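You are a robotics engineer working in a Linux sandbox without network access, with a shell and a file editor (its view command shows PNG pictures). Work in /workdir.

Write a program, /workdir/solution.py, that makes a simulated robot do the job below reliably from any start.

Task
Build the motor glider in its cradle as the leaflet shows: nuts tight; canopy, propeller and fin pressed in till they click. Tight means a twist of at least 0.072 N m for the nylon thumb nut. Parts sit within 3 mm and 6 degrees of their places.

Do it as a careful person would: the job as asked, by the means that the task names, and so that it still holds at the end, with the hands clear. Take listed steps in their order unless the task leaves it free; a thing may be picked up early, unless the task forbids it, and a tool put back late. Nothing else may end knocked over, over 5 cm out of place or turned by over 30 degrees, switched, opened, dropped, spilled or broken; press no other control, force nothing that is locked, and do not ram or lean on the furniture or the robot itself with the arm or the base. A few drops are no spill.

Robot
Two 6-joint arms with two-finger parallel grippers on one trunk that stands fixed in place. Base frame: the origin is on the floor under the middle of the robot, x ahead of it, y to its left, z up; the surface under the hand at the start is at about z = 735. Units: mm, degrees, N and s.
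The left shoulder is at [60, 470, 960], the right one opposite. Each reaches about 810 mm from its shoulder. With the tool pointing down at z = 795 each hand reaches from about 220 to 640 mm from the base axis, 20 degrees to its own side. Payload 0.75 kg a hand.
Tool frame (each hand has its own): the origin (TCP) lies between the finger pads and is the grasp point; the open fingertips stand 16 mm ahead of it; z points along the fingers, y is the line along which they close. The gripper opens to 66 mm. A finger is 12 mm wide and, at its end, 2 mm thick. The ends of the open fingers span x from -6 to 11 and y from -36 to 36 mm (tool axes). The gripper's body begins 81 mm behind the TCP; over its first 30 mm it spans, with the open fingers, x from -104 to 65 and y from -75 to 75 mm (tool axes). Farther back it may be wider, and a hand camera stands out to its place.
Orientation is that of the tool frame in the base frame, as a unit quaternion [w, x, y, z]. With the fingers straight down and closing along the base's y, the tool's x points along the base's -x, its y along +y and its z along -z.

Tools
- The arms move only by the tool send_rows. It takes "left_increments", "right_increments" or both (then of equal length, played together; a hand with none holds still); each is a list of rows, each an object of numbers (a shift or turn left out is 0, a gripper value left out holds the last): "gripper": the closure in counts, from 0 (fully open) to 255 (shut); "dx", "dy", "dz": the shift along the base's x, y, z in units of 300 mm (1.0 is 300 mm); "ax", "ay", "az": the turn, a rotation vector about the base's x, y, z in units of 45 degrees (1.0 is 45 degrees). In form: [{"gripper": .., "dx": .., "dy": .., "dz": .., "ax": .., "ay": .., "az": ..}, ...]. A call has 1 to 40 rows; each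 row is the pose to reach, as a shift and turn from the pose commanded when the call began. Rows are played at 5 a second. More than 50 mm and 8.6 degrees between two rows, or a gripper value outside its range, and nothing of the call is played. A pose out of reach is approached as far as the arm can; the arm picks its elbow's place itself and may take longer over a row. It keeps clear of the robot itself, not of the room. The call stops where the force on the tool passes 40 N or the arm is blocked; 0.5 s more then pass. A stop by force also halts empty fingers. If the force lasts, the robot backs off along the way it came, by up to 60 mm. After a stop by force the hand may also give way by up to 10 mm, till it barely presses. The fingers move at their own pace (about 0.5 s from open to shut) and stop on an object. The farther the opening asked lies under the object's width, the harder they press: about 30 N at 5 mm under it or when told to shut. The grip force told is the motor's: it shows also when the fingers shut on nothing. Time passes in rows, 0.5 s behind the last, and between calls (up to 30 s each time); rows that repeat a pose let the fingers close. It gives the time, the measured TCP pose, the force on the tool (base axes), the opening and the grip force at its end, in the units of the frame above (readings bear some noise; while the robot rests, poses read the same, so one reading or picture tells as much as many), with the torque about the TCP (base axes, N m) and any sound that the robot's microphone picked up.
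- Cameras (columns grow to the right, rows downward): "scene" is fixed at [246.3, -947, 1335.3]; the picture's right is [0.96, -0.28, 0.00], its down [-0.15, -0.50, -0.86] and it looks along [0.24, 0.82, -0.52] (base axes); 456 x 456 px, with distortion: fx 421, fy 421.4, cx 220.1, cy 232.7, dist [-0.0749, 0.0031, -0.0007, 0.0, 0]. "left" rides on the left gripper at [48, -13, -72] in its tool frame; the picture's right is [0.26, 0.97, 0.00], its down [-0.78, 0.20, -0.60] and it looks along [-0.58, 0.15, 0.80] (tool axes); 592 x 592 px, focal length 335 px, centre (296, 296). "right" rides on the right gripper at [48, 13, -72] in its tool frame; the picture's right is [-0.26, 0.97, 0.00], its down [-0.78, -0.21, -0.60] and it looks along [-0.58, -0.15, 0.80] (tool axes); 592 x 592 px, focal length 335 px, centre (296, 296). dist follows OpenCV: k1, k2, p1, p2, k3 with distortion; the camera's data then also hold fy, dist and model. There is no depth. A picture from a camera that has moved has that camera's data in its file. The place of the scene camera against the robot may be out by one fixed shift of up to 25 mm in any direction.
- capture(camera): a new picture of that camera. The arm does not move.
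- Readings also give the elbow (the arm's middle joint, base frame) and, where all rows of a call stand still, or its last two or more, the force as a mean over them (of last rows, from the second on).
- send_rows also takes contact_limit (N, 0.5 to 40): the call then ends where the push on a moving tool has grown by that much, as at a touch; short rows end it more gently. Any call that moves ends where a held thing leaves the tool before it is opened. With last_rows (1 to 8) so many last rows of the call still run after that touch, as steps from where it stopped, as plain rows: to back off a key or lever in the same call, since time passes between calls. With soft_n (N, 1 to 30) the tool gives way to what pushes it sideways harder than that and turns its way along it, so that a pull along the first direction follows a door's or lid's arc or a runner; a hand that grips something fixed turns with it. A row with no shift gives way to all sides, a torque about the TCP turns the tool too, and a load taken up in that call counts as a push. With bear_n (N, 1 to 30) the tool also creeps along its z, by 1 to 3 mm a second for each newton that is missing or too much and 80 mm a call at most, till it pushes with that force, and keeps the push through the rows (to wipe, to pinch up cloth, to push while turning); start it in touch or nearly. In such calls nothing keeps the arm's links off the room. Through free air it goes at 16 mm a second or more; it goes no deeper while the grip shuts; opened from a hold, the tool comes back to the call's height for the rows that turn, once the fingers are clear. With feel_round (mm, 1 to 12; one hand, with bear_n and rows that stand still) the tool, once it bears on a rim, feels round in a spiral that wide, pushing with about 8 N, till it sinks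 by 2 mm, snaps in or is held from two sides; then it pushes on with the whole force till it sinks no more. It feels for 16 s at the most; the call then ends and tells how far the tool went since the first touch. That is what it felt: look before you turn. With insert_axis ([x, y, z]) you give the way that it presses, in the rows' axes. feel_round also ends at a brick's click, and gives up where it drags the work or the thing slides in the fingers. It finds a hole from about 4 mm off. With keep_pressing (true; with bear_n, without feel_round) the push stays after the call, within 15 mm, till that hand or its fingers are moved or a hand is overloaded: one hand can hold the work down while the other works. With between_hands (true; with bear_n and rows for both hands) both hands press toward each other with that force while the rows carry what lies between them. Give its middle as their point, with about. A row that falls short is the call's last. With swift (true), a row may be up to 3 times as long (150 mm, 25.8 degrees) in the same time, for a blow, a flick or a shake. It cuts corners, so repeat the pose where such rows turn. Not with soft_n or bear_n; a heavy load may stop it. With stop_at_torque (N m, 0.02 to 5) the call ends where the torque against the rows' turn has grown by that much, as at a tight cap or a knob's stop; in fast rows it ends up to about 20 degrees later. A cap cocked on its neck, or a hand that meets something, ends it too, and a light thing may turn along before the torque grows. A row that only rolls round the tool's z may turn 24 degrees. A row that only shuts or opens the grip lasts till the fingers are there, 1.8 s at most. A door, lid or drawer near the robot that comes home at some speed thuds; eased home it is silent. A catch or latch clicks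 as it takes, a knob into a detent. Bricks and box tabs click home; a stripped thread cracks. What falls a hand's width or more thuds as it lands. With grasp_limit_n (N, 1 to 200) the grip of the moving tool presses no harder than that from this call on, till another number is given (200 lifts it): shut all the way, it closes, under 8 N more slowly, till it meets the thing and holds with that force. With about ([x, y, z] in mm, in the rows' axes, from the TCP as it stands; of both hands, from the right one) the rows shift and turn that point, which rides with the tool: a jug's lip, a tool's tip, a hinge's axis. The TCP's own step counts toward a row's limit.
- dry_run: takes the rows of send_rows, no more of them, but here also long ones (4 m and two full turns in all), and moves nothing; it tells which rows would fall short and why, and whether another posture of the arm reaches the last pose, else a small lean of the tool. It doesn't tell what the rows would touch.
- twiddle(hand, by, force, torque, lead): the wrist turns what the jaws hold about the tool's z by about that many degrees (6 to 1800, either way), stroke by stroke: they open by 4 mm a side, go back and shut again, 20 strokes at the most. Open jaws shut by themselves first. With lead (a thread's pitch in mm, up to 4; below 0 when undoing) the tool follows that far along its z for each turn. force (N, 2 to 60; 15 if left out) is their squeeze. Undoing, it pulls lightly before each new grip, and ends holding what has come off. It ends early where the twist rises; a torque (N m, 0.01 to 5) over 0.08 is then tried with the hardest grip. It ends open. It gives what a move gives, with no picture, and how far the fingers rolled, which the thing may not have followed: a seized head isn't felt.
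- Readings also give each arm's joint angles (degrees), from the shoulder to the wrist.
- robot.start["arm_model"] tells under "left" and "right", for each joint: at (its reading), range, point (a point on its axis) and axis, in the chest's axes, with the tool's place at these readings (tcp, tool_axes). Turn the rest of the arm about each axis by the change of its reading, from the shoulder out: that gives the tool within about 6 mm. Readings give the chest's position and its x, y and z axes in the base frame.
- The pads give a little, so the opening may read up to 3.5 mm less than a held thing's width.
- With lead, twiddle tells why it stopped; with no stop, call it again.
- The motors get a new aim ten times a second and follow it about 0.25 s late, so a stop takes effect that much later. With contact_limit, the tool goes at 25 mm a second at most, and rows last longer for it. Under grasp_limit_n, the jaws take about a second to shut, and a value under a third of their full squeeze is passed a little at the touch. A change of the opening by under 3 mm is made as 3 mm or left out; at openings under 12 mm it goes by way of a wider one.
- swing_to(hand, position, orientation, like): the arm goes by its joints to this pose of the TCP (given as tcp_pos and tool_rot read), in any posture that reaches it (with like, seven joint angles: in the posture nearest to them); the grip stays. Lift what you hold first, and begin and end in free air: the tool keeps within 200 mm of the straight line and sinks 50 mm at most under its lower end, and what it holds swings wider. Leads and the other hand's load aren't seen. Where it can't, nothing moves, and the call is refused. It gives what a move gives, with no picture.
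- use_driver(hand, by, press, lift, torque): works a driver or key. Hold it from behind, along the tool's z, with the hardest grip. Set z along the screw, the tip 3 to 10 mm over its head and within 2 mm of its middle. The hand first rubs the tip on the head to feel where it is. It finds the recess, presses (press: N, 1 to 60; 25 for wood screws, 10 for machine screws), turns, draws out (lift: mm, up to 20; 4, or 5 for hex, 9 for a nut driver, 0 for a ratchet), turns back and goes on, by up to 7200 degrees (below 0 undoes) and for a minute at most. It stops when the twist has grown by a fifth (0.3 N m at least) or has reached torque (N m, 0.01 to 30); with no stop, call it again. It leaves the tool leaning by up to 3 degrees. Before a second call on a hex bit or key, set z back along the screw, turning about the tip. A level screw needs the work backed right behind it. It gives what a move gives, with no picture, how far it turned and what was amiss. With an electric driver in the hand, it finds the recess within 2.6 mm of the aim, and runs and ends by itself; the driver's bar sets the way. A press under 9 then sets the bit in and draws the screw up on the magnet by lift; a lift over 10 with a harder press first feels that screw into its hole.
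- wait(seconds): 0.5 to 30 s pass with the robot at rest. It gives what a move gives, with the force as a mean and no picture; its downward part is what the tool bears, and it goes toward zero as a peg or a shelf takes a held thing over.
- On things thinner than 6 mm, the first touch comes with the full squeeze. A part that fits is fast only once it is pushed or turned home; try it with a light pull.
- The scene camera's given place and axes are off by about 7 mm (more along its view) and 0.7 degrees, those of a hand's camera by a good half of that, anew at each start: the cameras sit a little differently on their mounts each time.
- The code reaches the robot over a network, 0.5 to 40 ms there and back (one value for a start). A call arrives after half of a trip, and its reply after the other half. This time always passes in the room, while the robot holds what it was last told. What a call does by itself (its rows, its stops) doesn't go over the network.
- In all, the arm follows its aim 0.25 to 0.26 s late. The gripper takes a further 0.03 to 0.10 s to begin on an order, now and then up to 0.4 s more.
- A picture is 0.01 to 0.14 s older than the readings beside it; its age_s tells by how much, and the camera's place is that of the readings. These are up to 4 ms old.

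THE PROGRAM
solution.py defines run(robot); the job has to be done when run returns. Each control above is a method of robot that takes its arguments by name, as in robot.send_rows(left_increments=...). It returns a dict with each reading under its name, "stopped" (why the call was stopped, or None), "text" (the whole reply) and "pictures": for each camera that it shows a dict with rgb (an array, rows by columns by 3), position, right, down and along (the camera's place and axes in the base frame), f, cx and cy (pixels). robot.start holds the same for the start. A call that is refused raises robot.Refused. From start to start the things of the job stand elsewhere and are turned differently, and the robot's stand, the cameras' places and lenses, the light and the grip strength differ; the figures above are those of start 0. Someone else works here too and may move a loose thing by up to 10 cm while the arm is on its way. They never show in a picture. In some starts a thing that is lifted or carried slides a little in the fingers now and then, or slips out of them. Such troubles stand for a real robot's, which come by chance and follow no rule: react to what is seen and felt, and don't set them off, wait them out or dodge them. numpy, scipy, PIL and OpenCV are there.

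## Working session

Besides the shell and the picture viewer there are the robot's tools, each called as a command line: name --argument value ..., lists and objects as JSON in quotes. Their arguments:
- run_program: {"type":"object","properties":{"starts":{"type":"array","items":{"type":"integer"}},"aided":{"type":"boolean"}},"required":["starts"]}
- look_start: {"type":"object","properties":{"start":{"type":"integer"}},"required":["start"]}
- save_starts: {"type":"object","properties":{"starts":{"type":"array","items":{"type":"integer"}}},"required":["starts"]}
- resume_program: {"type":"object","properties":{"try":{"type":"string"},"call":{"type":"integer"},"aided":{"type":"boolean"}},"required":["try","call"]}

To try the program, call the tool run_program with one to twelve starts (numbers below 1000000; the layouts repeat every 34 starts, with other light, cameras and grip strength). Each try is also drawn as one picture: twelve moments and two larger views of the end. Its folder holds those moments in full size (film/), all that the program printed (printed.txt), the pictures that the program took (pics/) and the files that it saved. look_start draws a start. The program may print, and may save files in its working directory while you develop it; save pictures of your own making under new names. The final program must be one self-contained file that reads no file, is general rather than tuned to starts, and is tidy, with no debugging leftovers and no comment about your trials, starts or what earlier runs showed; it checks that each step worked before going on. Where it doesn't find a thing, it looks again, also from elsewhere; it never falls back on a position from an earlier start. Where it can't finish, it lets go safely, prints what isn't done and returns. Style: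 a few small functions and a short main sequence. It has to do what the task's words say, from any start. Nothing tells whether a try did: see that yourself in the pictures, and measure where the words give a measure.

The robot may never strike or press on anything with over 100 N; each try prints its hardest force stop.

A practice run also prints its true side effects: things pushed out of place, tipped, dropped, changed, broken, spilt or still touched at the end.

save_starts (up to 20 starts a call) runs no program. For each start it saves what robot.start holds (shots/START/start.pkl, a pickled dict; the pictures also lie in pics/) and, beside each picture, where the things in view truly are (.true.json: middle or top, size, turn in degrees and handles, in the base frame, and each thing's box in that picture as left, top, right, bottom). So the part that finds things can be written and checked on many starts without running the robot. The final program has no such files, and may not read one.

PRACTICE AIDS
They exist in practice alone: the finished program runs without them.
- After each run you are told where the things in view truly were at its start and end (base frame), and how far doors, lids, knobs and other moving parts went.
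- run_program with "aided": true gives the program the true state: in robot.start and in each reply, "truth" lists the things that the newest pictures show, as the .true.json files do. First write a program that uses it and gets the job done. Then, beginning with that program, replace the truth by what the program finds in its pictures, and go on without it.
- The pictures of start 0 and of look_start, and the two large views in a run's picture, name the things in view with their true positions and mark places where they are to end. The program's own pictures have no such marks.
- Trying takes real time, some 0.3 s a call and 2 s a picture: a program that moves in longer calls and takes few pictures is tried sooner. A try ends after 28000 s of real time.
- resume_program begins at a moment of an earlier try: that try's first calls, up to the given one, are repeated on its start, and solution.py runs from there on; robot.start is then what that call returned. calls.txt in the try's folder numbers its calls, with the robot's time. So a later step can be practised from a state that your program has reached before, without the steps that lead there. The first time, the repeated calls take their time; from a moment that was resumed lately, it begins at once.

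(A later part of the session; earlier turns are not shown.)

```bash
cd /workdir; cat src/c_view.py src/d_arm.py
```

```text
from b_model import *  #DEV


# ---------------------------------------------------------------- pictures

def quality(fit):
    """The share of a fitted outline that lies on edges of the picture."""
    return fit[2] / (fit[3] + 10)


class Patch:
    """A patch of a picture, to be matched with silhouettes; what is hidden doesn't count against them."""

    def __init__(self, hull, hidden):
        margin = int(np.ptp(hull, axis=0).max() / 2) + 8
        self.corner, (width, height) = hull.min(0).astype(int) - margin, np.ptp(hull, axis=0).astype(int) + 2 * margin
        self.mask = np.zeros((height, width), 'u1')
        self.mask = self.drawn(hull)
        outside = np.pad(hidden, margin, constant_values=True)[self.corner[1] + margin:, self.corner[0] + margin:]
        self.open = ~outside[:height, :width] | self.mask
        self.centre = self.centre_of(self.mask)

    def drawn(self, pixels):
        hull = cv2.convexHull(np.clip((pixels - self.corner) * 8, -1e5, 1e5).round().astype('i4'))
        return cv2.fillConvexPoly(np.zeros(self.mask.shape, 'u1'), hull, 1, shift=3) > 0

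    def centre_of(self, mask):
        moments = cv2.moments(mask.view('u1'))
        return self.corner + np.array([moments['m10'], moments['m01']]) / max(moments['m00'], 1)

    def match(self, pixels):
        """How well the hull of some pixels covers the patch, the share of it that is in sight, and how far it lies off."""
        whole = self.drawn(pixels)
        seen = whole & self.open
        return np.sum(seen & self.mask) / np.sum(seen | self.mask), seen.sum() / max(whole.sum(), 1), self.centre_of(seen) - self.centre


class View:
    """A picture with the pose of its camera and the things that may hide others in it."""

    def __init__(self, picture, camera):
        self.rgb = cv2.GaussianBlur(picture['rgb'].astype('f4'), (0, 0), 0.7)
        self.focal, self.centre = picture['f'], np.array([picture['cx'], picture['cy']]) - 0.5
        self.size = self.rgb.shape[0]
        self.camera, self.hand, self.mat_colour, self.evidence = camera, None, None, {}

    @staticmethod
    def planned(camera):
        """A blank view, to work out what a hand's camera would see."""
        return View(dict(rgb=np.zeros((592, 1, 3)), f=335, cx=296, cy=296), camera)

    def project(self, points):
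        local = apply(inv(self.camera), points)
        return local[..., :2] / np.maximum(local[..., 2:], 1.0) * self.focal + self.centre

    def rays(self, pixels):
        return unit(np.c_[(pixels - self.centre) / self.focal, np.ones(len(pixels))]) @ self.camera[:3, :3].T

    def on_level(self, pixels, height):
        rays = self.rays(np.atleast_2d(pixels))
        return self.camera[:3, 3] + rays * ((height - self.camera[2, 3]) / np.minimum(rays[:, 2:], -1e-3))

    def inside(self, pixels, margin):
        return np.all((pixels > margin) & (pixels < self.size - 1 - margin), -1)

    def colours(self, pixels):
        return cv2.remap(self.rgb, pixels.astype('f4'), None, cv2.INTER_LINEAR, borderMode=cv2.BORDER_REPLICATE)

    def depths(self, pixels, shape, frame):
        """For each solid of the shape, how far away it is behind each pixel."""
        eye, rays = apply(inv(frame), self.camera[:3, 3]), self.rays(pixels) @ frame[:3, :3]
        return np.array([solid.hit(eye, rays) for solid in shape.solids])

    def across(self, points, tangents):
        """Pixels of edge points, and the unit steps in the picture that lead outward across the edge."""
        pixels = self.project(points)
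        along = unit(self.project(points + 0.1 * tangents) - pixels)
        return pixels, np.c_[-along[:, 1], along[:, 0]]

    def samples(self, shape, frame, others, spacing=4.0):
        """Points on the shape's edges that are in plain sight, in its own frame, with their tangents and tints."""
        eye, found = apply(inv(frame), self.camera[:3, 3]), [np.zeros((0, 11))]
        for index, item in enumerate(shape.solids + shape.marks):
            for a, b in item.outline(eye) if item.tint is not None else ():
                count = int(min(norm(np.subtract(*self.project(apply(frame, (a, b))))) / spacing + 0.6, 150))
                shares = (np.arange(count)[:, None] + 0.5) / max(count, 1)
                found.append(np.c_[a + shares * (b - a), np.tile(np.r_[unit(b - a), item.tint, index, norm(b - a)], (count, 1))])
        found = np.vstack(found)
        found = found[self.inside(self.project(apply(frame, found[:, :3])), 4) & (apply(inv(self.camera) @ frame, found[:, :3])[:, 2] > 5)]
        pixels, outward = self.across(apply(frame, found[:, :3]), found[:, 3:6] @ frame[:3, :3].T)
        away, owner = norm(found[:, :3] - eye, axis=1), found[:, 9].astype(int)
        keep = self.depths(pixels, shape, frame).min(0) > away - 1.5
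        beyond = self.depths(pixels + 2 * outward, shape, frame)
        for index, solid in enumerate(shape.solids):
            alike = [i for i, other in enumerate(shape.solids) if other.tint == solid.tint or other.tint is None]
            keep &= (owner != index) | np.isinf(beyond[alike].min(0))
        for (other, place), side in itertools.product(others, (-3, 3)):
            keep &= self.depths(pixels + side * outward, other, place).min(0) > away - 0.5
        return found[keep, :3], found[keep, 3:6], found[keep, 6:9]

    def edges(self, pixels, outward, tints, reach):
        """Along each outward step, where the best edge of the right tint lies (nan where there is none)."""
        steps, along = np.arange(-reach - 3, reach + 3.1, 0.5), outward[:, ::-1] * (1, -1)
        lines = pixels[:, None] + steps[:, None] * outward[:, None]
        colours = sum(self.colours(lines + side * along[:, None]) for side in (-1.2, 0, 1.2)) / 3
        logs = np.log(colours + 12)
        contrast = np.einsum('ijk,ik->ij', logs[:, 2:-10] - logs[:, 10:-2], tints)
        slope = norm(colours[:, 6:-4] - colours[:, 4:-6], axis=2)
        before, here, after = slope[:, :-2], slope[:, 1:-1], slope[:, 2:]
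        offsets = steps[6:-6]
        score = np.where((here >= before) & (here > after) & (here > 4) & (contrast > 0.1), np.minimum(contrast, 0.7), 0)
        score *= np.exp(-(offsets / reach) ** 2)
        rows, best = np.arange(len(pixels)), score.argmax(1)
        before, here, after = before[rows, best], here[rows, best], after[rows, best]
        exact = offsets[best] + 0.25 * (after - before) / np.maximum(2 * here - before - after, 1e-6)
        return np.where(score[rows, best] > 0, exact, np.nan)

    def contrasts(self, shape, frame, shifts):
        """How well the shape's outline stands out with the shape shifted along its own axes by each of these."""
        points, tangents, tints = self.samples(shape, frame, ())
        if len(points) < 6:
            return np.zeros(len(shifts))
        _, outward = self.across(apply(frame, points), tangents @ frame[:3, :3].T)
        pixels = self.project(apply(frame, points + shifts[:, None]))
        inner, outer = [np.log(self.colours(pixels + side * outward) + 12) for side in (-4, 4)]
        return np.clip(np.sum((inner - outer) * tints, 2), 0, 0.5).mean(1)

    def fit(self, shape, frame, doubt, others=(), reaches=(8, 4, 2), about=None):
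        """Moves a shape from a guessed pose until its edges lie on the picture's.

        doubt is the guess's covariance for a step about the given point. Returns the pose, its covariance, the number
        of edge points that agree and the number that should be in sight.
        """
        about, guess = frame[:3, 3] if about is None else about, frame
        prior = weight = inv(doubt)
        agree = np.zeros(0, bool)
        for reach in reaches:
            points, tangents, tints = self.samples(shape, frame, others)
            if len(points) < 6:
                return guess, doubt, 0, len(points)
            pixels, outward = self.across(apply(frame, points), tangents @ frame[:3, :3].T)
            offsets = self.edges(pixels, outward, tints, reach)
            seen = np.isfinite(offsets)
            targets = pixels + outward * np.nan_to_num(offsets)[:, None]
            for scale in np.maximum(reach * np.array([1, 0.5, 0.35, 0.25]), 0.6):
                world, done = apply(frame, points), between(guess, frame, about)
                pixels, local = self.project(world), apply(inv(self.camera), world)
                miss = np.sum((pixels - targets) * outward, 1)
                pull = np.c_[outward, -np.sum(outward * local[:, :2], 1) / local[:, 2]] * self.focal / local[:, 2:] @ self.camera[:3, :3].T
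                slopes = np.c_[pull, np.radians(np.cross(world - about - done[:3], pull))]
                trust = seen / (1 + (miss / scale) ** 2) ** 2 / max(reach / 2, 1) ** 2
                weight = slopes.T @ (slopes * trust[:, None]) + prior
                frame = moved(frame, -np.linalg.solve(weight, slopes.T @ (trust * miss) + prior @ done), about + done[:3])
            agree = seen & (np.abs(miss) < 1.2)
        return frame, inv(weight), int(agree.sum()), len(agree)

    def seek(self, shape, frames, shifts):
        """Of some poses, each shifted by each of some steps, the one at which the shape's outline stands out best."""
        scores = np.array([self.contrasts(shape, frame, shifts @ frame[:3, :3]) for frame in frames])
        best, shift = np.unravel_index(scores.argmax(), scores.shape)
        return moved(frames[best], shifts[shift])

    def slide(self, shape, frame, others, shifts):
        """For each of some shifts along a shape's y, how many points of its crosswise edges lie on edges of the picture."""
        samples = np.hstack(self.samples(shape, frame, others))
        points, tangents, tints = np.hsplit(samples[np.abs(samples[:, 4]) < 0.7], 3)
        if len(points) == 0:
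            return np.zeros(len(shifts))
        offsets = [self.edges(*self.across(apply(frame, points + shift * Y), tangents @ frame[:3, :3].T), tints, 2) for shift in shifts]
        return np.sum(np.abs(offsets) < 1.5, 1)

    def cover(self, things):
        """The pixels behind which these things lie, with a margin."""
        coarse = np.argwhere(np.ones((self.size // 4,) * 2))[:, ::-1] * 4 + 1.5
        hit = np.any([np.isfinite(self.depths(coarse, *thing).min(0)) for thing in things], 0).reshape(self.size // 4, -1)
        return cv2.dilate(np.kron(hit, np.ones((4, 4), 'u1')), np.ones((5, 5), 'u1')) > 0

    def tones(self):
        """The logarithms of the colours, less those of the board's mat."""
        return np.log(self.rgb + 8) - self.mat_colour

    def splat(self, points):
        """The pixels that lie within 5 mm of some points."""
        mask, depths = np.zeros(self.rgb.shape[:2], 'u1'), apply(inv(self.camera), points)[:, 2]
        for pixel, depth in zip(self.project(points[depths > 30]).astype(int).tolist(), depths[depths > 30]):
            cv2.circle(mask, pixel, int(5 * self.focal / depth) + 2, 1, -1)
        return mask > 0

    def lookup(self, image, points):
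        """An image's values where the view shows some points; beyond its border those of the border."""
        pixels = np.clip(self.project(points) + 0.5, 0, self.size - 1).astype(int)
        return image[pixels[..., 1], pixels[..., 0]]

    def patches(self, shade, blocked, bridge):
        """Outlines of compact patches in a map, bridging gaps that wide, each cut out at the level where its border is sharpest."""
        shade, found, kept = cv2.morphologyEx(np.where(blocked, 0, shade), cv2.MORPH_CLOSE, cv2.getStructuringElement(2, (bridge, bridge))), [], []
        slope = np.hypot(*np.gradient(shade)) * (cv2.dilate(blocked.astype('u1'), np.ones((3, 3), 'u1')) == 0)
        for level in np.arange(0.2, 2.2, 0.1):
            for border in cv2.findContours((shade > level).astype('u1'), cv2.RETR_LIST, cv2.CHAIN_APPROX_NONE)[0]:
                hull = cv2.convexHull(border)[:, 0].astype('f4')
                if -cv2.contourArea(border, True) > max(40, 0.6 * cv2.contourArea(hull)):
                    found.append((slope[border[:, 0, 1], border[:, 0, 0]].mean(), hull))
        for sharpness, hull in sorted(found, key=lambda entry: -entry[0]):
            if sharpness > 0.03 and all(cv2.intersectConvexConvex(hull, other)[0] < 0.6 * max(map(cv2.contourArea, (hull, other))) for other in kept):
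                kept.append(hull)
        return kept

    def board_mask(self):
        red, green, blue = np.moveaxis(cv2.GaussianBlur(self.rgb, (0, 0), 1.0) + 2, 2, 0)
        return (blue > 1.25 * red) & (blue < 3.4 * red) & (green > 1.1 * red) & (blue > 1.08 * green) & (blue < 1.85 * green) & (blue > 40)

    def grid_lines(self):
        """Pixels on the middle of the board's thin pale lines, and the lines' directions there."""
        mask = cv2.erode(self.board_mask().astype('u1'), np.ones((9, 9), 'u1')) > 0
        if mask.sum() < 500:
            return np.zeros((0, 2)), np.zeros((0, 2))
        smooth = cv2.GaussianBlur(np.log(self.rgb[..., 0] + self.rgb[..., 1] + 10), (0, 0), 1.2)
        dx, dy = cv2.Sobel(smooth, -1, 1, 0) / 8, cv2.Sobel(smooth, -1, 0, 1) / 8
        xx, xy, yy = [cv2.GaussianBlur(cv2.Sobel(a, -1, i, 1 - i) / 8, (0, 0), 0.6) for a, i in ((dx, 1), (dx, 0), (dy, 0))]
        strength = np.hypot((xx - yy) / 2, xy)
        crest = np.maximum(strength - (xx + yy) / 2, 0) * mask
        cos2, sin2, total = [cv2.GaussianBlur(a * crest, (0, 0), 3) for a in ((yy - xx) / 2, -xy, strength)]
        nx, ny = np.cos(np.arctan2(sin2, cos2) / 2), np.sin(np.arctan2(sin2, cos2) / 2)
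        bend = xx * nx * nx + 2 * xy * nx * ny + yy * ny * ny
        shift = -(dx * nx + dy * ny) / np.minimum(bend, -1e-6)
        on = mask & (bend < -3.5 * np.median(np.abs(bend[mask]))) & (np.abs(shift) < 0.55) & (np.hypot(cos2, sin2) > 0.7 * total)
        _, labels, boxes, _ = cv2.connectedComponentsWithStats(cv2.dilate(on.astype('u1'), np.ones((3, 3), 'u1')))
        on &= (np.hypot(boxes[:, 2], boxes[:, 3]) > 14)[labels]
        return np.argwhere(on)[:, ::-1] + shift[on][:, None] * np.c_[nx[on], ny[on]], np.c_[-ny[on], nx[on]]

    def find_board(self, landmarks, doubt, hand):
        """Corrects a camera pose that is far off by the outlines of the board and the big things on it.

        Returns the pose's covariance, or None where they don't fit.
        """
        sparse = np.argwhere(np.ones((self.size // 10,) * 2))[:, ::-1] * 10
        sparse = sparse[(self.rays(sparse)[:, 2] < -0.4) & (self.rgb[sparse[:, 1], sparse[:, 0]].max(1) > 60)]
        votes, spots = np.where(self.board_mask()[sparse[:, 1], sparse[:, 0]], 1, -0.5), self.on_level(sparse, 0)
        shifts, eye, tries = np.arange(-250, 251, 5), self.camera[:3, 3], []
        odds = np.add.outer(shifts ** 2 / doubt[0, 0], shifts ** 2 / doubt[1, 1])
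        for turn in range(-12, 13, 2):
            turned_spots = (spots - eye) @ rot(turn * Z).T + eye
            on_x, on_y = [1.0 * (np.abs(turned_spots[:, i] + shifts[:, None]) < BOARD_HALF[i]) for i in (0, 1)]
            scores = on_x * votes @ on_y.T - odds - turn ** 2 / doubt[5, 5]
< truncated lines 245-294 >
..., 2] + HAND * hand[:, 2], hand)


def joints_for(tools):
    """Joint angles for one or many tool poses; out of reach the arm is stretched toward them."""
    wrist = tools[..., :3, 3] - HAND * tools[..., :3, 2]
    (x, y, z), far, upper, crook = np.moveaxis(wrist, -1, 0), norm(wrist, axis=-1), norm(UPPER_ARM), np.arctan2(*UPPER_ARM[::2])
    waist = np.arctan2(y, x)
    shoulder = np.arctan2(np.hypot(x, y), z) - np.arccos(np.clip((far ** 2 + upper ** 2 - FOREARM ** 2) / (2 * upper * far), -1, 1)) - crook
    elbow = np.arccos(np.clip((far ** 2 - upper ** 2 - FOREARM ** 2) / (2 * upper * FOREARM), -1, 1)) + crook
    (cw, cp), (sw, sp) = np.cos([waist, shoulder + elbow])[..., None], np.sin([waist, shoulder + elbow])[..., None]
    out, side, up = cw * tools[..., 0, :3] + sw * tools[..., 1, :3], cw * tools[..., 1, :3] - sw * tools[..., 0, :3], tools[..., 2, :3]
    down, along = cp * out - sp * up, sp * out + cp * up
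    return np.degrees(np.stack([waist, shoulder, elbow, np.arctan2(side[..., 2], down[..., 2]), np.arccos(np.clip(along[..., 2], -1, 1)),
                                np.arctan2(along[..., 1], -along[..., 0])], -1))


def strain(joints, slack=0):
    """How awkward a posture is: it grows near the joints' ends and as the arm stretches, and is inf out of reach."""
    spare = np.minimum(joints - LOWEST, HIGHEST - joints).min(-1) + slack
    return np.where(spare > 0, 8 / (np.abs(spare) + 4) + (np.maximum(52 - joints[..., 2], 0) / 12) ** 2, np.inf)


def slopes(function, values, about=None):
    """How the pose that a function gives changes with each of its values."""
    here = function(values)
    return np.array([between(here, function(values + step), about) for step in 0.01 * np.eye(len(values))]).T / 0.01


def subdivided(path, shift=32.0, turn=7.0):
    """A path of joint angles in steps that move the tool by no more than these."""
    result = []
    for start, end in zip(path, path[1:]):
        tools = [tool_for(joints) for joints in np.linspace(start, end, 7)]
        steps = np.array([between(a, b) for a, b in zip(tools, tools[1:])])
        count = 6 * max(norm(steps[:, :3], axis=1).max() / shift, norm(steps[:, 3:], axis=1).max() / turn)
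        result += list(np.linspace(start, end, int(count) + 2)[1:])
    return np.array(result)


def as_rows(steps):
    return [dict(zip(('dx', 'dy', 'dz', 'ax', 'ay', 'az'), step)) for step in (np.array(steps) / (300, 300, 300, 45, 45, 45)).tolist()]


def camera_of(picture):
    return pose(picture['position'], np.array([picture['right'], picture['down'], picture['along']]).T)


class Arm:
    """One arm with its hand and camera. It learns how its readings differ from where the hand truly is."""

    def __init__(self, robot, side, sounds):
        self.robot, self.side, self.sounds = robot, side, sounds
        self.shoulder = np.add(robot.start['chest position'], robot.start['arm_model'][side]['point'][1])
        self.rest = np.array([-8 if side == 'left' else 8, -8, 95, 0, 85, 0])
        self.errors = np.zeros(24)
        self.error_doubt = spread(40, 40, 8, 0.7, 0.7, 0.7, 0.7, 0.7, 0.7, 3, 3, 3, 1, 1, 1, 0.4, 0.4, 0.4, *np.sqrt(np.diag(SCATTER)))
        self.read(robot.start)
        self.mount = self.nominal_mount = inv(tool_for(self.joints)) @ pose(-self.shoulder) @ camera_of(robot.start['pictures'][side])
        self.mount_quality, self.looked_from, self.located = 0, self.joints, False
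        self.load = self.hold = self.aim = self.mat_colour = None

    def read(self, reply):
        w, *axis = reply[self.side + '_tool_rot']
        turn = 2 * np.degrees(np.arctan2(norm(axis), w)) * unit(np.array(axis))
        self.joints = joints_for(pose(reply[self.side + '_tcp_pos'] - self.shoulder, turn))
        self.gap, self.squeeze = reply[self.side + '_finger_gap'], reply[self.side + '_grip_force']
        self.force, self.clicked = np.array(reply[self.side + '_wrist_force']), self.listen(reply) > 0
        self.moment = np.array(reply[self.side + '_moment'])  #DEV
        return reply

    def listen(self, reply):
        """Notes how many more parts were heard to snap in than to pop out."""
        heard = str(reply.get('heard'))
        clicks = len(re.findall('snap|click', heard)) - heard.count('pop')
        if clicks:
            self.sounds[reply['time']] = clicks
        return clicks

    def ends(self, errors):
        """What the errors put before and behind the chain of joints; the last six hold only near the present posture."""
        tip = errors[12:18] + errors[18:]
        return pose(self.shoulder - (520, 0, 747) + errors[:3], errors[3:6]), pose(tip[:3], tip[3:])

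    def tool_at(self, joints, errors=None):
        errors = self.errors if errors is None else errors
        base, tip = self.ends(errors)
        return base @ tool_for(joints + errors[6:12]) @ tip

    def joints_at(self, tools):
        base, tip = self.ends(self.errors)
        return joints_for(inv(base) @ tools @ inv(tip)) - self.errors[6:12]

    @property
    def tool(self):
        return self.tool_at(self.joints)

    @property
    def hand(self):
        return fingers(self.gap), self.tool

    def cloud(self, gap):
        """Points over the hand and what it holds, in the tool's frame."""
        return np.r_[hand_cloud(gap)[0][::3], np.zeros((0, 3)) if self.load is None else apply(self.hold, self.load.cloud)]

    @property
    def parked(self):
        return norm(self.joints - self.rest) < 6

    @property
    def board(self):
        """The board's pose in the robot's base frame."""
        return inv(self.ends(self.errors)[0] @ pose(-self.shoulder))

    def board_moved(self, shift, roughness=1.0):
        """Allows for a move of the board that is known only roughly."""
        levers = np.zeros((24, 3))
        levers[:2, :2], levers[:3, 2], levers[5, 2] = np.eye(2), np.radians(np.cross(Z, self.ends(self.errors)[0][:3, 3])), 1
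        self.errors[:3] -= shift
        self.error_doubt = self.error_doubt + levers @ spread(*roughness * np.array([20, 15, 3])) @ levers.T

    # ------------------------------------------------------------ seeing

    def capture(self):
        reply = self.robot.capture(camera=self.side)
        self.listen(reply)
        return reply['pictures'][self.side]

    def camera_at(self, errors):
        return self.tool_at(self.joints, errors) @ self.mount

    def look(self, picture=None, landmarks=None):
        """Takes a picture, and improves the arm's calibration by what it shows of the board."""
        picture = picture or self.capture()
        kept = np.r_[np.ones(18), np.full(6, 0.97 * np.exp(-norm(self.joints - self.looked_from) / 40))]
        self.errors, self.error_doubt, self.looked_from = kept * self.errors, np.outer(kept, kept) * self.error_doubt, self.joints
        self.error_doubt[18:, 18:] += (1 - kept[-1] ** 2) * SCATTER
        view, change = View(picture, self.camera_at(self.errors)), slopes(self.camera_at, self.errors)
        doubt = change @ self.error_doubt @ change.T + SCATTER
        if landmarks and (np.diag(doubt)[:3].max() > 7 ** 2 or np.diag(doubt)[3:].max() > 1.5 ** 2):
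            doubt = view.find_board(landmarks, doubt, (fingers(self.gap - 6), self.tool))
        weight = view.fit_grid(doubt) if doubt is not None and self.mount_quality else None
        self.located = weight is not None
        if self.located:
            self.mat_colour = np.median(np.log(view.rgb[view.board_mask()] + 8), 0)
            self.calibrate(view.camera, inv(weight) + SCATTER / 100)
        view.camera, view.hand, view.mat_colour = self.camera_at(self.errors), self.hand, self.mat_colour
        return view

    def calibrate(self, camera, doubt):
        """Fits the errors to a pose that the camera is measured to have."""
        before = self.errors
        for _ in range(3):
            change = slopes(self.camera_at, self.errors)
            gain = self.error_doubt @ change.T @ inv(change @ self.error_doubt @ change.T + doubt)
            self.errors = before + gain @ (between(self.camera_at(self.errors), camera) + change @ (self.errors - before))
        self.error_doubt = self.error_doubt - gain @ change @ self.error_doubt
        self.error_doubt = (self.error_doubt + self.error_doubt.T) / 2

    def find_fingers(self, picture):
        """Measures where the camera sits on the hand, unless an earlier picture showed the fingers better."""
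        view, shape, shifts, fits = View(picture, self.nominal_mount), fingers(self.gap), corners(*3 * [np.linspace(-9, 9, 13)]), []
        scores = view.contrasts(shape, pose(), shifts)
        for _ in range(6):
            shift = shifts[scores.argmax()]
            scores[norm(shifts - shift, axis=1) < 3] = 0
            fits.append(view.fit(shape, pose(shift), spread(4, 4, 4, 0.4, 0.4, 0.4), reaches=(6, 4, 2)))
        best = max(fits, key=quality)
        note('fingers', best[2:], between(pose(), best[0]))  #DEV
        if quality(best) > max(0.8, self.mount_quality + 0.02):
            self.mount, self.mount_quality = inv(best[0]) @ self.nominal_mount, quality(best)

    # ------------------------------------------------------------ moving

    def holds(self):
        least = self.width / 4 if self.load.foam else self.width - 4.5
        return self.squeeze > 1 and least < self.gap < self.width + 3

    def rows(self, steps, gap=None, **options):
        """Sends shifts and turns from the pose last commanded, and gives the reason if the call was stopped."""
        rows = as_rows(steps)
        for row, opening in zip(rows, () if gap is None else np.broadcast_to(gap, len(rows))):
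            row['gripper'] = int(np.clip((66.2 - opening) / 0.2612, 0, 255)) if opening else 255
        try:
            reply = self.read(self.robot.send_rows(**{self.side + '_increments': rows}, **options))
        except self.robot.Refused as refusal:
            raise Trouble(str(refusal)) from None
        if self.aim is not None:
            self.aim = tool_for(self.joints) if reply['stopped'] else moved(self.aim, steps[-1])
        if self.load is not None and self.load.clicks and self.clicked:
            self.load.clicked = True
        return reply['stopped'] or ''

    def step(self, steps, gap=None, **options):
        """Plays rows to their end. Foam that gives in the grip is reported as lost; then the rest is sent again."""
        start = tool_for(self.joints) if self.aim is None else self.aim
        stopped = self.rows(steps, gap, **options)
        if 'left the tool' in stopped and (self.load is None or self.holds()):
            rest, row = np.array([between(tool_for(self.joints), moved(start, step)) for step in steps]), int(re.search(r'\d+', stopped)[0])
            done = min(range(max(row - 3, 1), row + 1), key=lambda index: norm(rest[index - 1]))
            if done < len(rest):
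                self.step(rest[done:], gap)
        elif stopped and 'reach' not in stopped and 'short' not in stopped:
            raise Trouble(stopped)

    def send(self, aims, gap=None, touching=False):
        """Sends joint angles. In free air the arm is taken to be where it was last sent; in touch its aim is kept track of."""
        start = tool_for(self.joints) if self.aim is None else self.aim
        self.aim = start if touching else None
        self.step([between(start, tool_for(aim)) for aim in aims], gap)

    def play(self, path, gap=None):
        """Goes through joint angles from where the arm is now, a little ahead of them to overcome friction."""
        lead = STICTION * np.tanh(np.diff(np.vstack([self.joints, path]), axis=0) / 0.1)
        self.send(np.vstack([path + lead, path[-1] + lead[-1], path[-1]]), gap)

    def follow(self, path, gap=None):
        """Goes along a path of any length through free air."""
        path = subdivided([self.joints, *path])
        while len(path):
            turns = [norm(rotvec(tool_for(joints) @ inv(tool_for(self.joints)))) for joints in path[:36]]
            count = int(np.sum(np.maximum.accumulate(turns) < 150))
            self.play(path[:count], gap)
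            path = path[count:]
            path = subdivided([self.joints, *path], 40, 8) if len(path) else path

    def glide(self, goal, gap=None):
        """Goes to a tool pose near by on a straight line."""
        start, change = self.tool, between(self.tool, goal)
        count = int(max(norm(change[:3]) / 10, norm(change[3:]) / 5)) + 1
        path = self.joints_at(np.array([moved(start, change * share) for share in np.linspace(0, 1, count + 1)[1:]]))
        path[:, 2] = np.maximum(path[:, 2], 17)
        self.play(path, gap)

    def close_in(self, goal, straight, way=Z, gap=None):
        """Backs off and comes to a pose, on a straight line for the last stretch.

        The joints always arrive from the same side, so friction shifts them alike each time and a repeat makes up for it.
        """
        axes = self.ends(self.errors)[0][:3, :3]
        step, way = (between(self.tool, goal).reshape(2, 3) @ axes).ravel(), way @ axes
        aside = rot(self.joints[0] * Z) @ (-9, 8, 14) + 8 * (way - way[2] * Z)
        clear, top = max(straight + step[:3] @ way, 0) * way, step + np.r_[straight * way + aside, 0, 0, 0]
        start = np.r_[clear, 0, 0, 0]
        count = int(max(norm((top - start)[:3]) / 20, norm(top[3:]) / 4)) + 2
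        rows = [start] * (1 + int(norm(clear) / 10)) if clear.any() else []
        rows = [row * (index + 1) / len(rows) for index, row in enumerate(rows)] + [*np.linspace(start, top, count)[1:], top, top]
        rows += [top - np.r_[share * aside, 0, 0, 0] for share in (0.3, 0.55, 0.8)]
        slow = min(straight, 18)
        heights = np.r_[np.arange(straight, slow, -7), np.linspace(slow, 0, int(slow / 3) + 2)]
        rows += [step + np.r_[height * way, 0, 0, 0] for height in heights]
        self.step(rows, gap)

    def miss(self, goal, point):
        """How far a point that rides with the tool is from its mark at the goal, and how far the tool is turned."""
        return between(goal, self.tool, point)

    def pushing(self, tool, force, point):
        """The joint angles to aim for so that the tool, if it is held up at a pose, pushes with a force at a point."""
        joints = self.joints_at(tool)
        return joints + np.degrees(slopes(self.tool_at, joints, point)[:3].T @ force) / STIFFNESS

    def push(self, goal, force, point, rows=4):
        start, end = self.joints if self.aim is None else joints_for(self.aim), self.pushing(goal, force, point)
        count = max(rows, len(subdivided([start, end], 25, 5)))
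        self.send([*np.linspace(start, end, count + 1)[1:], end], touching=True)

    def relax(self):
        """Takes back whatever the arm aims beyond where it is."""
        if self.aim is not None:
            self.send(subdivided([joints_for(self.aim), self.joints], 15, 3))

    def grip(self, gap, force=200):
        self.step([np.zeros(6)], gap, grasp_limit_n=force)
```

```bash
cd /workdir; cat src/e_kit.py src/f_plan.py
```

```text
from d_arm import *  #DEV


# ---------------------------------------------------------------- the parts and how to hold them

LEANS = range(-55, 56, 5)
SKEWS = list(itertools.product((0, -15, 15, -30, 30), (0, -12, 12)))
# Ranges of the logarithms of red to green, of green and of blue to green, each less that of the board's mat.
HUES = dict(yellow=((0.1, -1.2, -3), (0.72, 2, -0.72)), black=((0, -3, -0.4), (0.5, -0.45, 0.04)), blue=((-1, -3, 0.06), (0.25, 0.3, 1)),
            smoke=((-0.2, -3, -0.09), (0.24, -0.55, 0.2)), red=((0.75, -2, -0.45), (2, 0, 0)), orange=((0.54, -1.2, -1.05), (1.15, 0.3, -0.44)),
            white=((0.15, -0.7, -0.45), (0.55, 2, -0.1)), dark=((-0.2, -3, -0.4), (0.5, -0.55, 0.2)))
# Each part's colour, and that of its tips beyond some distance from its middle.
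COLOURS = dict(battery=['yellow'], receiver=['black'], servo=['blue'], canopy=['smoke'], fin=['red'], nut=['orange'],
               propeller=['white', 'dark', 13.5], tailplane=['white', 'red', 62], wing=['white', 'red', 172])


def has_hue(tones, colour):
    low, high = HUES[colour]
    ratios = tones - tones[..., 1:2] * (1, 0, 1)
    return np.all((ratios > low) & (ratios < high), -1)


def coats(shape, colour, tips=None, reach=np.inf):
    """Points on a part's surface, with their normals, by colour."""
    points = shape.scatter(0.1)
    out = np.abs(points[:, 0]) / reach
    return {'dark' if colour in ('black', 'smoke') else colour: points[out < 1.06], **({tips: points[out > 0.94]} if tips else {})}


def askew(tools, swing, tilt):
    """Tool poses swung about the upright and tilted sideways; a loose part lines up with the fingers as they shut."""
    result = pose(turn=swing * Z) @ tools @ moved(pose(), (0, 0, 0, tilt, 0, 0), PINCH)
    result[..., :3, 3] += (tools - result)[..., :3, :] @ np.r_[PINCH, 1]
    return result


def pinches(point, axis, width, leans, cost=0.0):
    """Tool poses in a part's frame that close along an axis on a point, each with the width held and a cost."""
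    result = []
    for lean, across in itertools.product(leans, (axis, -axis)):
        along = rot(lean * axis) @ (X if axis[2] else -Z)
        turn = np.c_[np.cross(across, along), across, along]
        result.append((pose(point - turn @ PINCH, turn), width, cost))
    return result


def top_pinches(point, axis, width, cost=0.0):
    """Grips on what a box shows above its pocket; the more the hand leans, the higher its tips have to be."""
    return [grip for lean in LEANS for grip in pinches(point + 3 * abs(np.sin(np.radians(lean))) * Z, axis, width, [lean], cost)]


def middle_pinches(size):
    return [grip for axis, width in zip((X, Y, Z), size) for grip in pinches(size[2] / 2 * Z, axis, width, range(0, 360, 15), 1)]


def box_pinches(size):
    return top_pinches(12.5 * Z, X, size[0]) + top_pinches(12.5 * Z, Y, size[1], 0.3) + middle_pinches(size)


def servo_pinches(horn):
    grips = top_pinches((0, 5, 13), X, 11) + top_pinches((0, 7.5, 13), X, 11, 0.5) + top_pinches(13.5 * Z, Y, 22) + middle_pinches((11, 22, 20))
    return [(hold, width, cost) for hold, width, cost in grips if horn.distance(apply(hold, hand_cloud(width)[0])).min() > 2.5]


def rests(shape):
    """The poses in which a shape lies on a level top at the origin, the upright one first."""
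    planes, result = ConvexHull(shape.points).equations, []
    heights = -(planes[:, :3] @ shape.middle + planes[:, 3])
    for down in (-Z, X, -X, Y, -Y, Z):
        best = np.argmin(heights + 1000 * (planes[:, :3] @ down < 0.95))
        axis = np.cross(planes[best, :3], -Z)
        turn = rot(angle(planes[best, :3], -Z) * (unit(axis) if norm(axis) > 1e-6 else Y))
        result.append(pose(heights[best] * Z - turn @ shape.middle, turn))
    return result


def spun(count, axis=Z, about=(0, 0, 0)):
    """The turns about an axis that leave a part looking the same."""
    return np.array([moved(pose(), np.r_[0, 0, 0, turn * axis], about) for turn in np.arange(count) * 360 / count])


class Part:
    """A piece of the kit. Its seat is in the fuselage's frame; it goes in against its way, and over its depth.

    After that it may have a thread to go down. Its crown is where a fingertip can press it home. Of its rests it can be
    put down on the steady ones. Foam gives under the fingers.
    """

    def __init__(self, name, shape, seat, depth, grips, crown=None, twins=spun(1), home=None, steady=(0, 1, 2), way=Z, thread=0,
                 clicks=False, foam=False, drops=False):
        self.name, self.shape, self.seat, self.depth, self.way, self.thread, self.clicks = name, shape, pose(seat), depth, way, thread, clicks
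        self.grips, self.widths, self.costs = map(np.array, zip(*grips))
        self.rests, self.cloud, self.twins = rests(shape), shape.cloud(6), twins
        self.steady = [self.rests[index] for index in steady]
        self.colour, self.coats = COLOURS[name][0], coats(shape, *COLOURS[name])
        self.vivid = self.colour in ('yellow', 'blue', 'orange')
        self.crown, self.home, self.foam, self.drops = crown, home, foam, drops
        self.frame, self.source, self.lost_at, self.tries = home, home, None, 0
        self.clicked = self.done = self.stuck = self.upset = False

    def lose(self, place, upset=False):
        """Forgets where the part is; if it was upset, it may lie any way up."""
        self.frame, self.lost_at, self.upset = None, place, self.upset or upset

    def shun(self, grip):
        """Makes a grip that has failed, and those like it, less likely to be chosen again."""
        self.costs = self.costs + 2 * (np.einsum('ijk,jk->i', self.grips[:, :3, :3], self.grips[grip, :3, :3]) > 2.93)


def tailplane_pinches():
    grips = pinches(1.3 * Z, Y, 59.3, range(-15, 16, 5)) + pinches(2.4 * Z, Y, 59.3, range(-15, 16, 5), 1)
    return grips + [grip for lean in range(-45, 46, 5) if abs(lean) > 15 for grip in pinches((1.3 + abs(lean) / 16) * Z, Y, 59.3, [lean], 2)]


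def fin_pinches():
    """Grips on its faces and, for when it lies flat, on its edges."""
    grips, across = pinches((0, -3, 32), X, 5, LEANS), rot(16.7 * X) @ Y
    for side, lean in itertools.product((-1, 1), range(0, 56, 5)):
        grips += pinches(((lean / 16 - 1.2) * -side, -13.2, 49.5), across, 43.5, [side * lean + 90 * (1 - side)], 3)
    return grips


def kit():
    """The parts in the leaflet's order."""
    battery, receiver, servo = Shape([Solid(bevelled(16, 44, 20, 1.5), YELLOW)]), Shape([Solid(bevelled(14, 22, 20, 1.5), DARK)]), servo_shape()
    parts = [Part('battery', battery, (0, 136, 54), 10, box_pinches((16, 44, 20)), 20 * Z, spun(2)),
             Part('receiver', receiver, (0, 96, 54), 10, box_pinches((14, 22, 20)), 20 * Z, spun(2))]
    parts += [Part('servo', servo, (0, y, 54), 10, servo_pinches(servo.solids[2]), (0, -5, 25.7)) for y in (-39, -71)]
    grips = [grip for y, z in ((0, 6), (-18, 6), (16, 6), (-34, 6), (28, 5), (8, 11), (-25, 11))
             for grip in pinches((0, y, z), X, 42, LEANS, abs(y) / 12 + (z - 6) / 3)]
    parts.append(Part('canopy', canopy_shape(), (0, 123.3, DECK), 16, grips, (0, -5, 25.3), clicks=True))
    parts.append(Part('propeller', propeller_shape(), (0, 200, 56), 12, pinches((0, 17, -1), X, 26, range(-55, -14, 5)), None, spun(2, Y),
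                      pose((2, 370, 21), 8.5 * Y), [0], way=Y, clicks=True))
    parts.append(Part('tailplane', tailplane_shape(), (0, -176, DECK), 4, tailplane_pinches(), (6, 0, 5), spun(2, Y, 2.5 * Z),
                      pose((20, -285, 10)), [0], foam=True, drops=True))
    parts.append(Part('fin', fin_shape(), (0, -176, 53), 16, fin_pinches(), home=pose((100, -385, 0)), steady=(1, 2), clicks=True, foam=True))
    grips = [grip for lean in range(-10, 31, 5) for grip in pinches((0, -33, 3.4 + abs(lean - 9) / 14), X, 32, [lean])]
    parts.append(Part('wing', WING, (0, 28, 80), 20, grips, 9 * Z, home=WING_HOME, steady=[0], foam=True))
    grips = pinches(7.5 * Z, Y, 15.5, range(-135, 136, 5)) + pinches(6 * Z, Z, 12, range(0, 360, 15), 1)
    return parts + [Part('nut', nut_shape(), (0, y, 89), 7, grips, twins=spun(24), thread=4) for y in STUDS]
from e_kit import *  #DEV


# ---------------------------------------------------------------- planning

Carry = collections.namedtuple('Carry', 'arm grip start take gap end last')


def room(things, points, slack=0.0):
    """The least room between some points and the things."""
    return min(shape.distance(apply(inv(frame), points), np.broadcast_to(slack, len(points))) for shape, frame in things)


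def assembled(parts):
    """The fuselage with these parts in their seats."""
    shapes = [FUSELAGE] + [part.shape.at(part.seat) for part in parts]
    return Shape([solid for shape in shapes for solid in shape.solids], [mark for shape in shapes for mark in shape.marks])


class Bench:
    """The arms and what is known of the things on the table."""

    def __init__(self, robot):
        self.robot, self.sounds = robot, {}
        self.arms = [Arm(robot, side, self.sounds) for side in ('left', 'right')]
        self.parts, self.glider, self.fuselage, self.board_home, self.upset = kit(), FUSELAGE, FUSELAGE_HOME, None, 0

    def other(self, arm):
        return self.arms[arm is self.arms[0]]

    def board_place(self):
        return np.mean([arm.board[:3, 3] for arm in self.arms], 0)

    def board_distance(self):
        return self.board_place()[0]

    def set_done(self, part, done):
        part.done = done
        self.glider = assembled([part for part in self.parts if part.done])

    def unsnapped(self):
        """How many of the parts that have clicked in were heard to pop out again."""
        return sum(part.clicked for part in self.parts) - sum(self.sounds.values())

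    def things(self, but=None):
        away = [but] + [arm.load for arm in self.arms]
        lying = [(part.shape, part.frame) for part in self.parts if part not in away and not part.done and part.frame is not None]
        return [(STANDS, pose()), (self.glider, self.fuselage)] + lying

    def obstacles(self, but=None):
        return [(GROUND, pose()), (BEAM, inv(self.arms[0].board))] + self.things(but)

    def landmarks(self):
        """The big things by which the board is known."""
        shapes = [shape.at(frame) for shape, frame in self.things() if shape is self.glider or shape is WING]
        return Shape([solid for shape in shapes for solid in shape.solids], [MAT] + shapes[0].marks[:3])

    def opening(self, part, frame, hold, width, leeway=0):
        """How far the fingers can open to come down round a part that lies at a frame, or None.

        They touch nothing, or graze loose parts by no more than the leeway, and the stands and the glider by less.
        """
        things, tool = self.obstacles(part), frame @ hold
        for gap in np.minimum(width + np.array([1.5, 22, 14, 10, 7]), 66):
            (points, slack), wide = hand_cloud(gap), gap > width + 2
            points, lifts = apply(tool, points), (6, 14, 24, 36) if wide else ()
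            points, slack = np.vstack([points] + [points[::3] + lift * Z for lift in lifts]), np.r_[slack, np.tile(slack[::3], len(lifts))]
            free = all(room([thing], points, slack) > max(gap - width, 5) / 10 - leeway * share
                       for thing, share in zip(things, itertools.chain((0, 0, 0.4, 0.4), itertools.repeat(1))))
            if not wide and not free:
                break
            if wide and free and (part.foam or room([(part.shape, frame)], points) > 2 - leeway / 3):
                return gap
        return None

    def headroom(self, points, but=None):
        """How far some points have to be lifted to be well clear of the things."""
        return next((lift for lift in range(0, 84, 6) if room(self.things(but), points + lift * Z) > 12), 84)

    def way_out(self, arm):
        """The least shift that takes a part just gripped from under whatever overhangs it."""
        points, things = apply(arm.tool, arm.cloud(arm.gap)) + 4 * Z, self.things()
        least = min(room(things, points), 2) - 1
        for shift in sorted(corners(*2 * [np.arange(-42, 43, 6)], [0]), key=norm):
            if all(room(things, points + shift + lift * Z) > 1.5 for lift in range(arm.load.depth + 4, 80, 10)):
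                if all(room(things, points + share * shift) > least for share in (0.25, 0.5, 0.75, 1)):
                    return shift
        return np.zeros(3)

    def hold_costs(self, part, frames, way=Z, skew=(0, 0)):
        """How awkward each grip is for each arm with the part at each frame; inf where it is out of reach."""
        tools = askew(np.asarray(frames)[:, None] @ part.grips, *skew)
        leans = np.degrees(np.arccos(np.clip(-tools[..., 2, 2], -1, 1)))
        fair = leans < np.where(tools[..., 2, 0] > 0, 46, 56)
        costs = np.full((len(frames), len(self.arms), len(part.grips)), np.inf, 'f4')
        for index, arm in enumerate(self.arms):
            strains = [strain(arm.joints_at(pose(way * height) @ tools[fair])) for height in (0, part.depth + 8)]
            costs[:, index][fair] = (leans[fair] / 25) ** 2 + np.maximum(*strains)
        return costs + part.costs + norm(skew) / 3

    def spots(self, part, beyond):
        """Free places for putting a part down, that far from the board's middle line or more, and how crowded each is."""
        half = norm(part.shape.high - part.shape.low) / 2
        places = corners(np.arange(-145, 130, 15), [y for y in range(-420, 421, 30) if abs(y) >= beyond], [0])
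        things = self.things(part) + [(assembled(self.parts), self.fuselage)]
        free = np.min([solid.distance(apply(inv(frame), places + lift * Z)) for shape, frame in things for solid in shape.solids
                       for lift in (8, 50, 90)], 0)
        free = np.minimum(np.minimum(free, 70), (BOARD_HALF - np.abs(places[:, :2])).min(1) + 8) - half
        chosen = []
        for index in np.argsort(-free):
            if free[index] > 6 and all(norm(places[index] - places[other]) > 70 for other in chosen):
                chosen.append(index)
        return places[chosen], 25 / (free[chosen] + 10)

    def lays(self, part, rests, beyond=0):
        """Frames in which a part could be put down, and how crowded each is."""
        places, crowded = self.spots(part, beyond)
        frames = [pose(place, turn * Z) @ rest for place in places for turn in range(0, 360, 30) for rest in rests]
        return np.reshape(frames, (-1, 4, 4)), np.repeat(crowded, 12 * len(rests))

    def stops(self, part, rests, beyond=0):
        """Frames in which a part could be put down, and the costs of holding it there."""
        frames, crowded = self.lays(part, rests, beyond)
        return frames, self.hold_costs(part, frames) + crowded[:, None, None]

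    def chain(self, part, takes, goals, stops=None, leeway=0):
        """The cheapest way to one of the goals, with up to two stops: its cost and its first carry, or None.

        Takes are the ways to pick the part up, as (frame, skew) with the costs of each grip; those found blocked are struck out.
        """
        (starts, first), ends = takes, len(goals[0])
        frames, costs = goals if stops is None else map(np.concatenate, zip(goals, stops))
        free = functools.cache(lambda node, grip: self.opening(part, frames[node], part.grips[grip], part.widths[grip]))
        while True:
            onward, stages = np.where(np.arange(len(frames)) < ends, 0, np.inf), []
            for _ in range(3):
                totals = costs + onward[:, None, None]
                stages.append((totals.argmin(0), costs + totals.min(0)))
                onward = np.minimum(onward, stages[-1][1].min((1, 2)) + 4)
            totals = first + totals.min(0)
            for start, arm, grip in zip(*np.unravel_index(np.argsort(totals, None)[:np.isfinite(totals).sum()], totals.shape)):
                frame, skew = starts[start]
                take = inv(frame) @ askew(frame @ part.grips[grip], *skew)
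                if gap := self.opening(part, frame, take, part.widths[grip], leeway):
                    break
                first[start, :, grip] = np.inf
            else:
                return None
            node = stages.pop()[0][arm, grip]
            carry, needs = Carry(self.arms[arm], grip, frame, take, gap, frames[node], node < ends), [(node, grip)]
            while node >= ends:
                targets, finish = stages.pop()
                hold = np.unravel_index(finish[node].argmin(), finish[node].shape)
                needs += [(node, hold[1]), (targets[hold], hold[1])]
                node = targets[hold]
            blocked = [need for need in needs if not free(*need)]
            if not blocked:
                return totals[start, arm, grip], carry
            for node, grip in blocked:
                costs[node, :, grip] = np.inf

    def takes(self, part, skews=SKEWS):
        frames = part.frame @ part.twins
        return [(frame, skew) for skew in skews for frame in frames], np.concatenate([self.hold_costs(part, frames, Z, skew) for skew in skews])

    def seats(self, part):
        frames = self.fuselage @ part.seat @ part.twins
        return frames, 2 * self.hold_costs(part, frames, part.way)

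    def plan(self, part, aside=False, leeway=0):
        """The next carry toward a part's seat or to a place aside, by way of free places where that is much easier, or None."""
        takes, goals = self.takes(part), self.stops(part, part.steady[:1], 270) if aside else self.seats(part)
        best = self.chain(part, takes, goals, None, leeway)
        for rests, fair in ((part.steady[:1], 8), (part.steady, 1000)):
            if best is None or (best[0] > fair and (part.home is None or part.upset)):
                best = self.chain(part, takes, goals, self.stops(part, rests), leeway)

    def stays_in_reach(self, part):
        """Whether a part will still be easy to take when the parts before it have been built in."""
        glider, self.glider = self.glider, assembled(self.parts[:self.parts.index(part)])
        best = self.chain(part, self.takes(part, SKEWS[:1]), self.seats(part))
        self.glider = glider
        return best is not None and best[0] < 9

    def route(self, arm, goal, gap):
        """Joint angles that lead to the goal's, over whatever is in the way."""
        points = arm.cloud(gap)

        def clearance(joints):
            return room(self.obstacles(), apply(arm.tool_at(joints), points))

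        needed = min(20, clearance(arm.joints) - 1, clearance(goal) - 1)
        for lift in (0, 4, 8, 14, 22, 32):
            up = np.array([0, -lift, 0, 0, 0, 0])
            path = [arm.joints + up, goal + up, goal] if lift else [goal]
            over = subdivided([arm.joints + up, goal + up], 15, 6)
            if all(clearance(joints) > (20 if lift else needed) for joints in over):
                break
        return path

    def travel(self, arm, goal, gap=None):
        """Takes a hand to a pose in free air; the other hand makes way first."""
        other = self.other(arm)
        if other.aim is None and min(norm((other.tool - tool)[:2, 3]) for tool in np.linspace(arm.tool, goal, 6)) < 400:
            self.park(other)
        joints = np.clip(arm.joints_at(goal), LOWEST - 4, HIGHEST + 4)
        arm.follow(self.route(arm, joints, arm.gap if gap is None else max(gap, arm.gap)), gap)

    def park(self, *arms):
        for arm in arms:
            if not arm.parked:
                arm.follow(self.route(arm, arm.rest, 66), 66 if arm.load is None else None)
```

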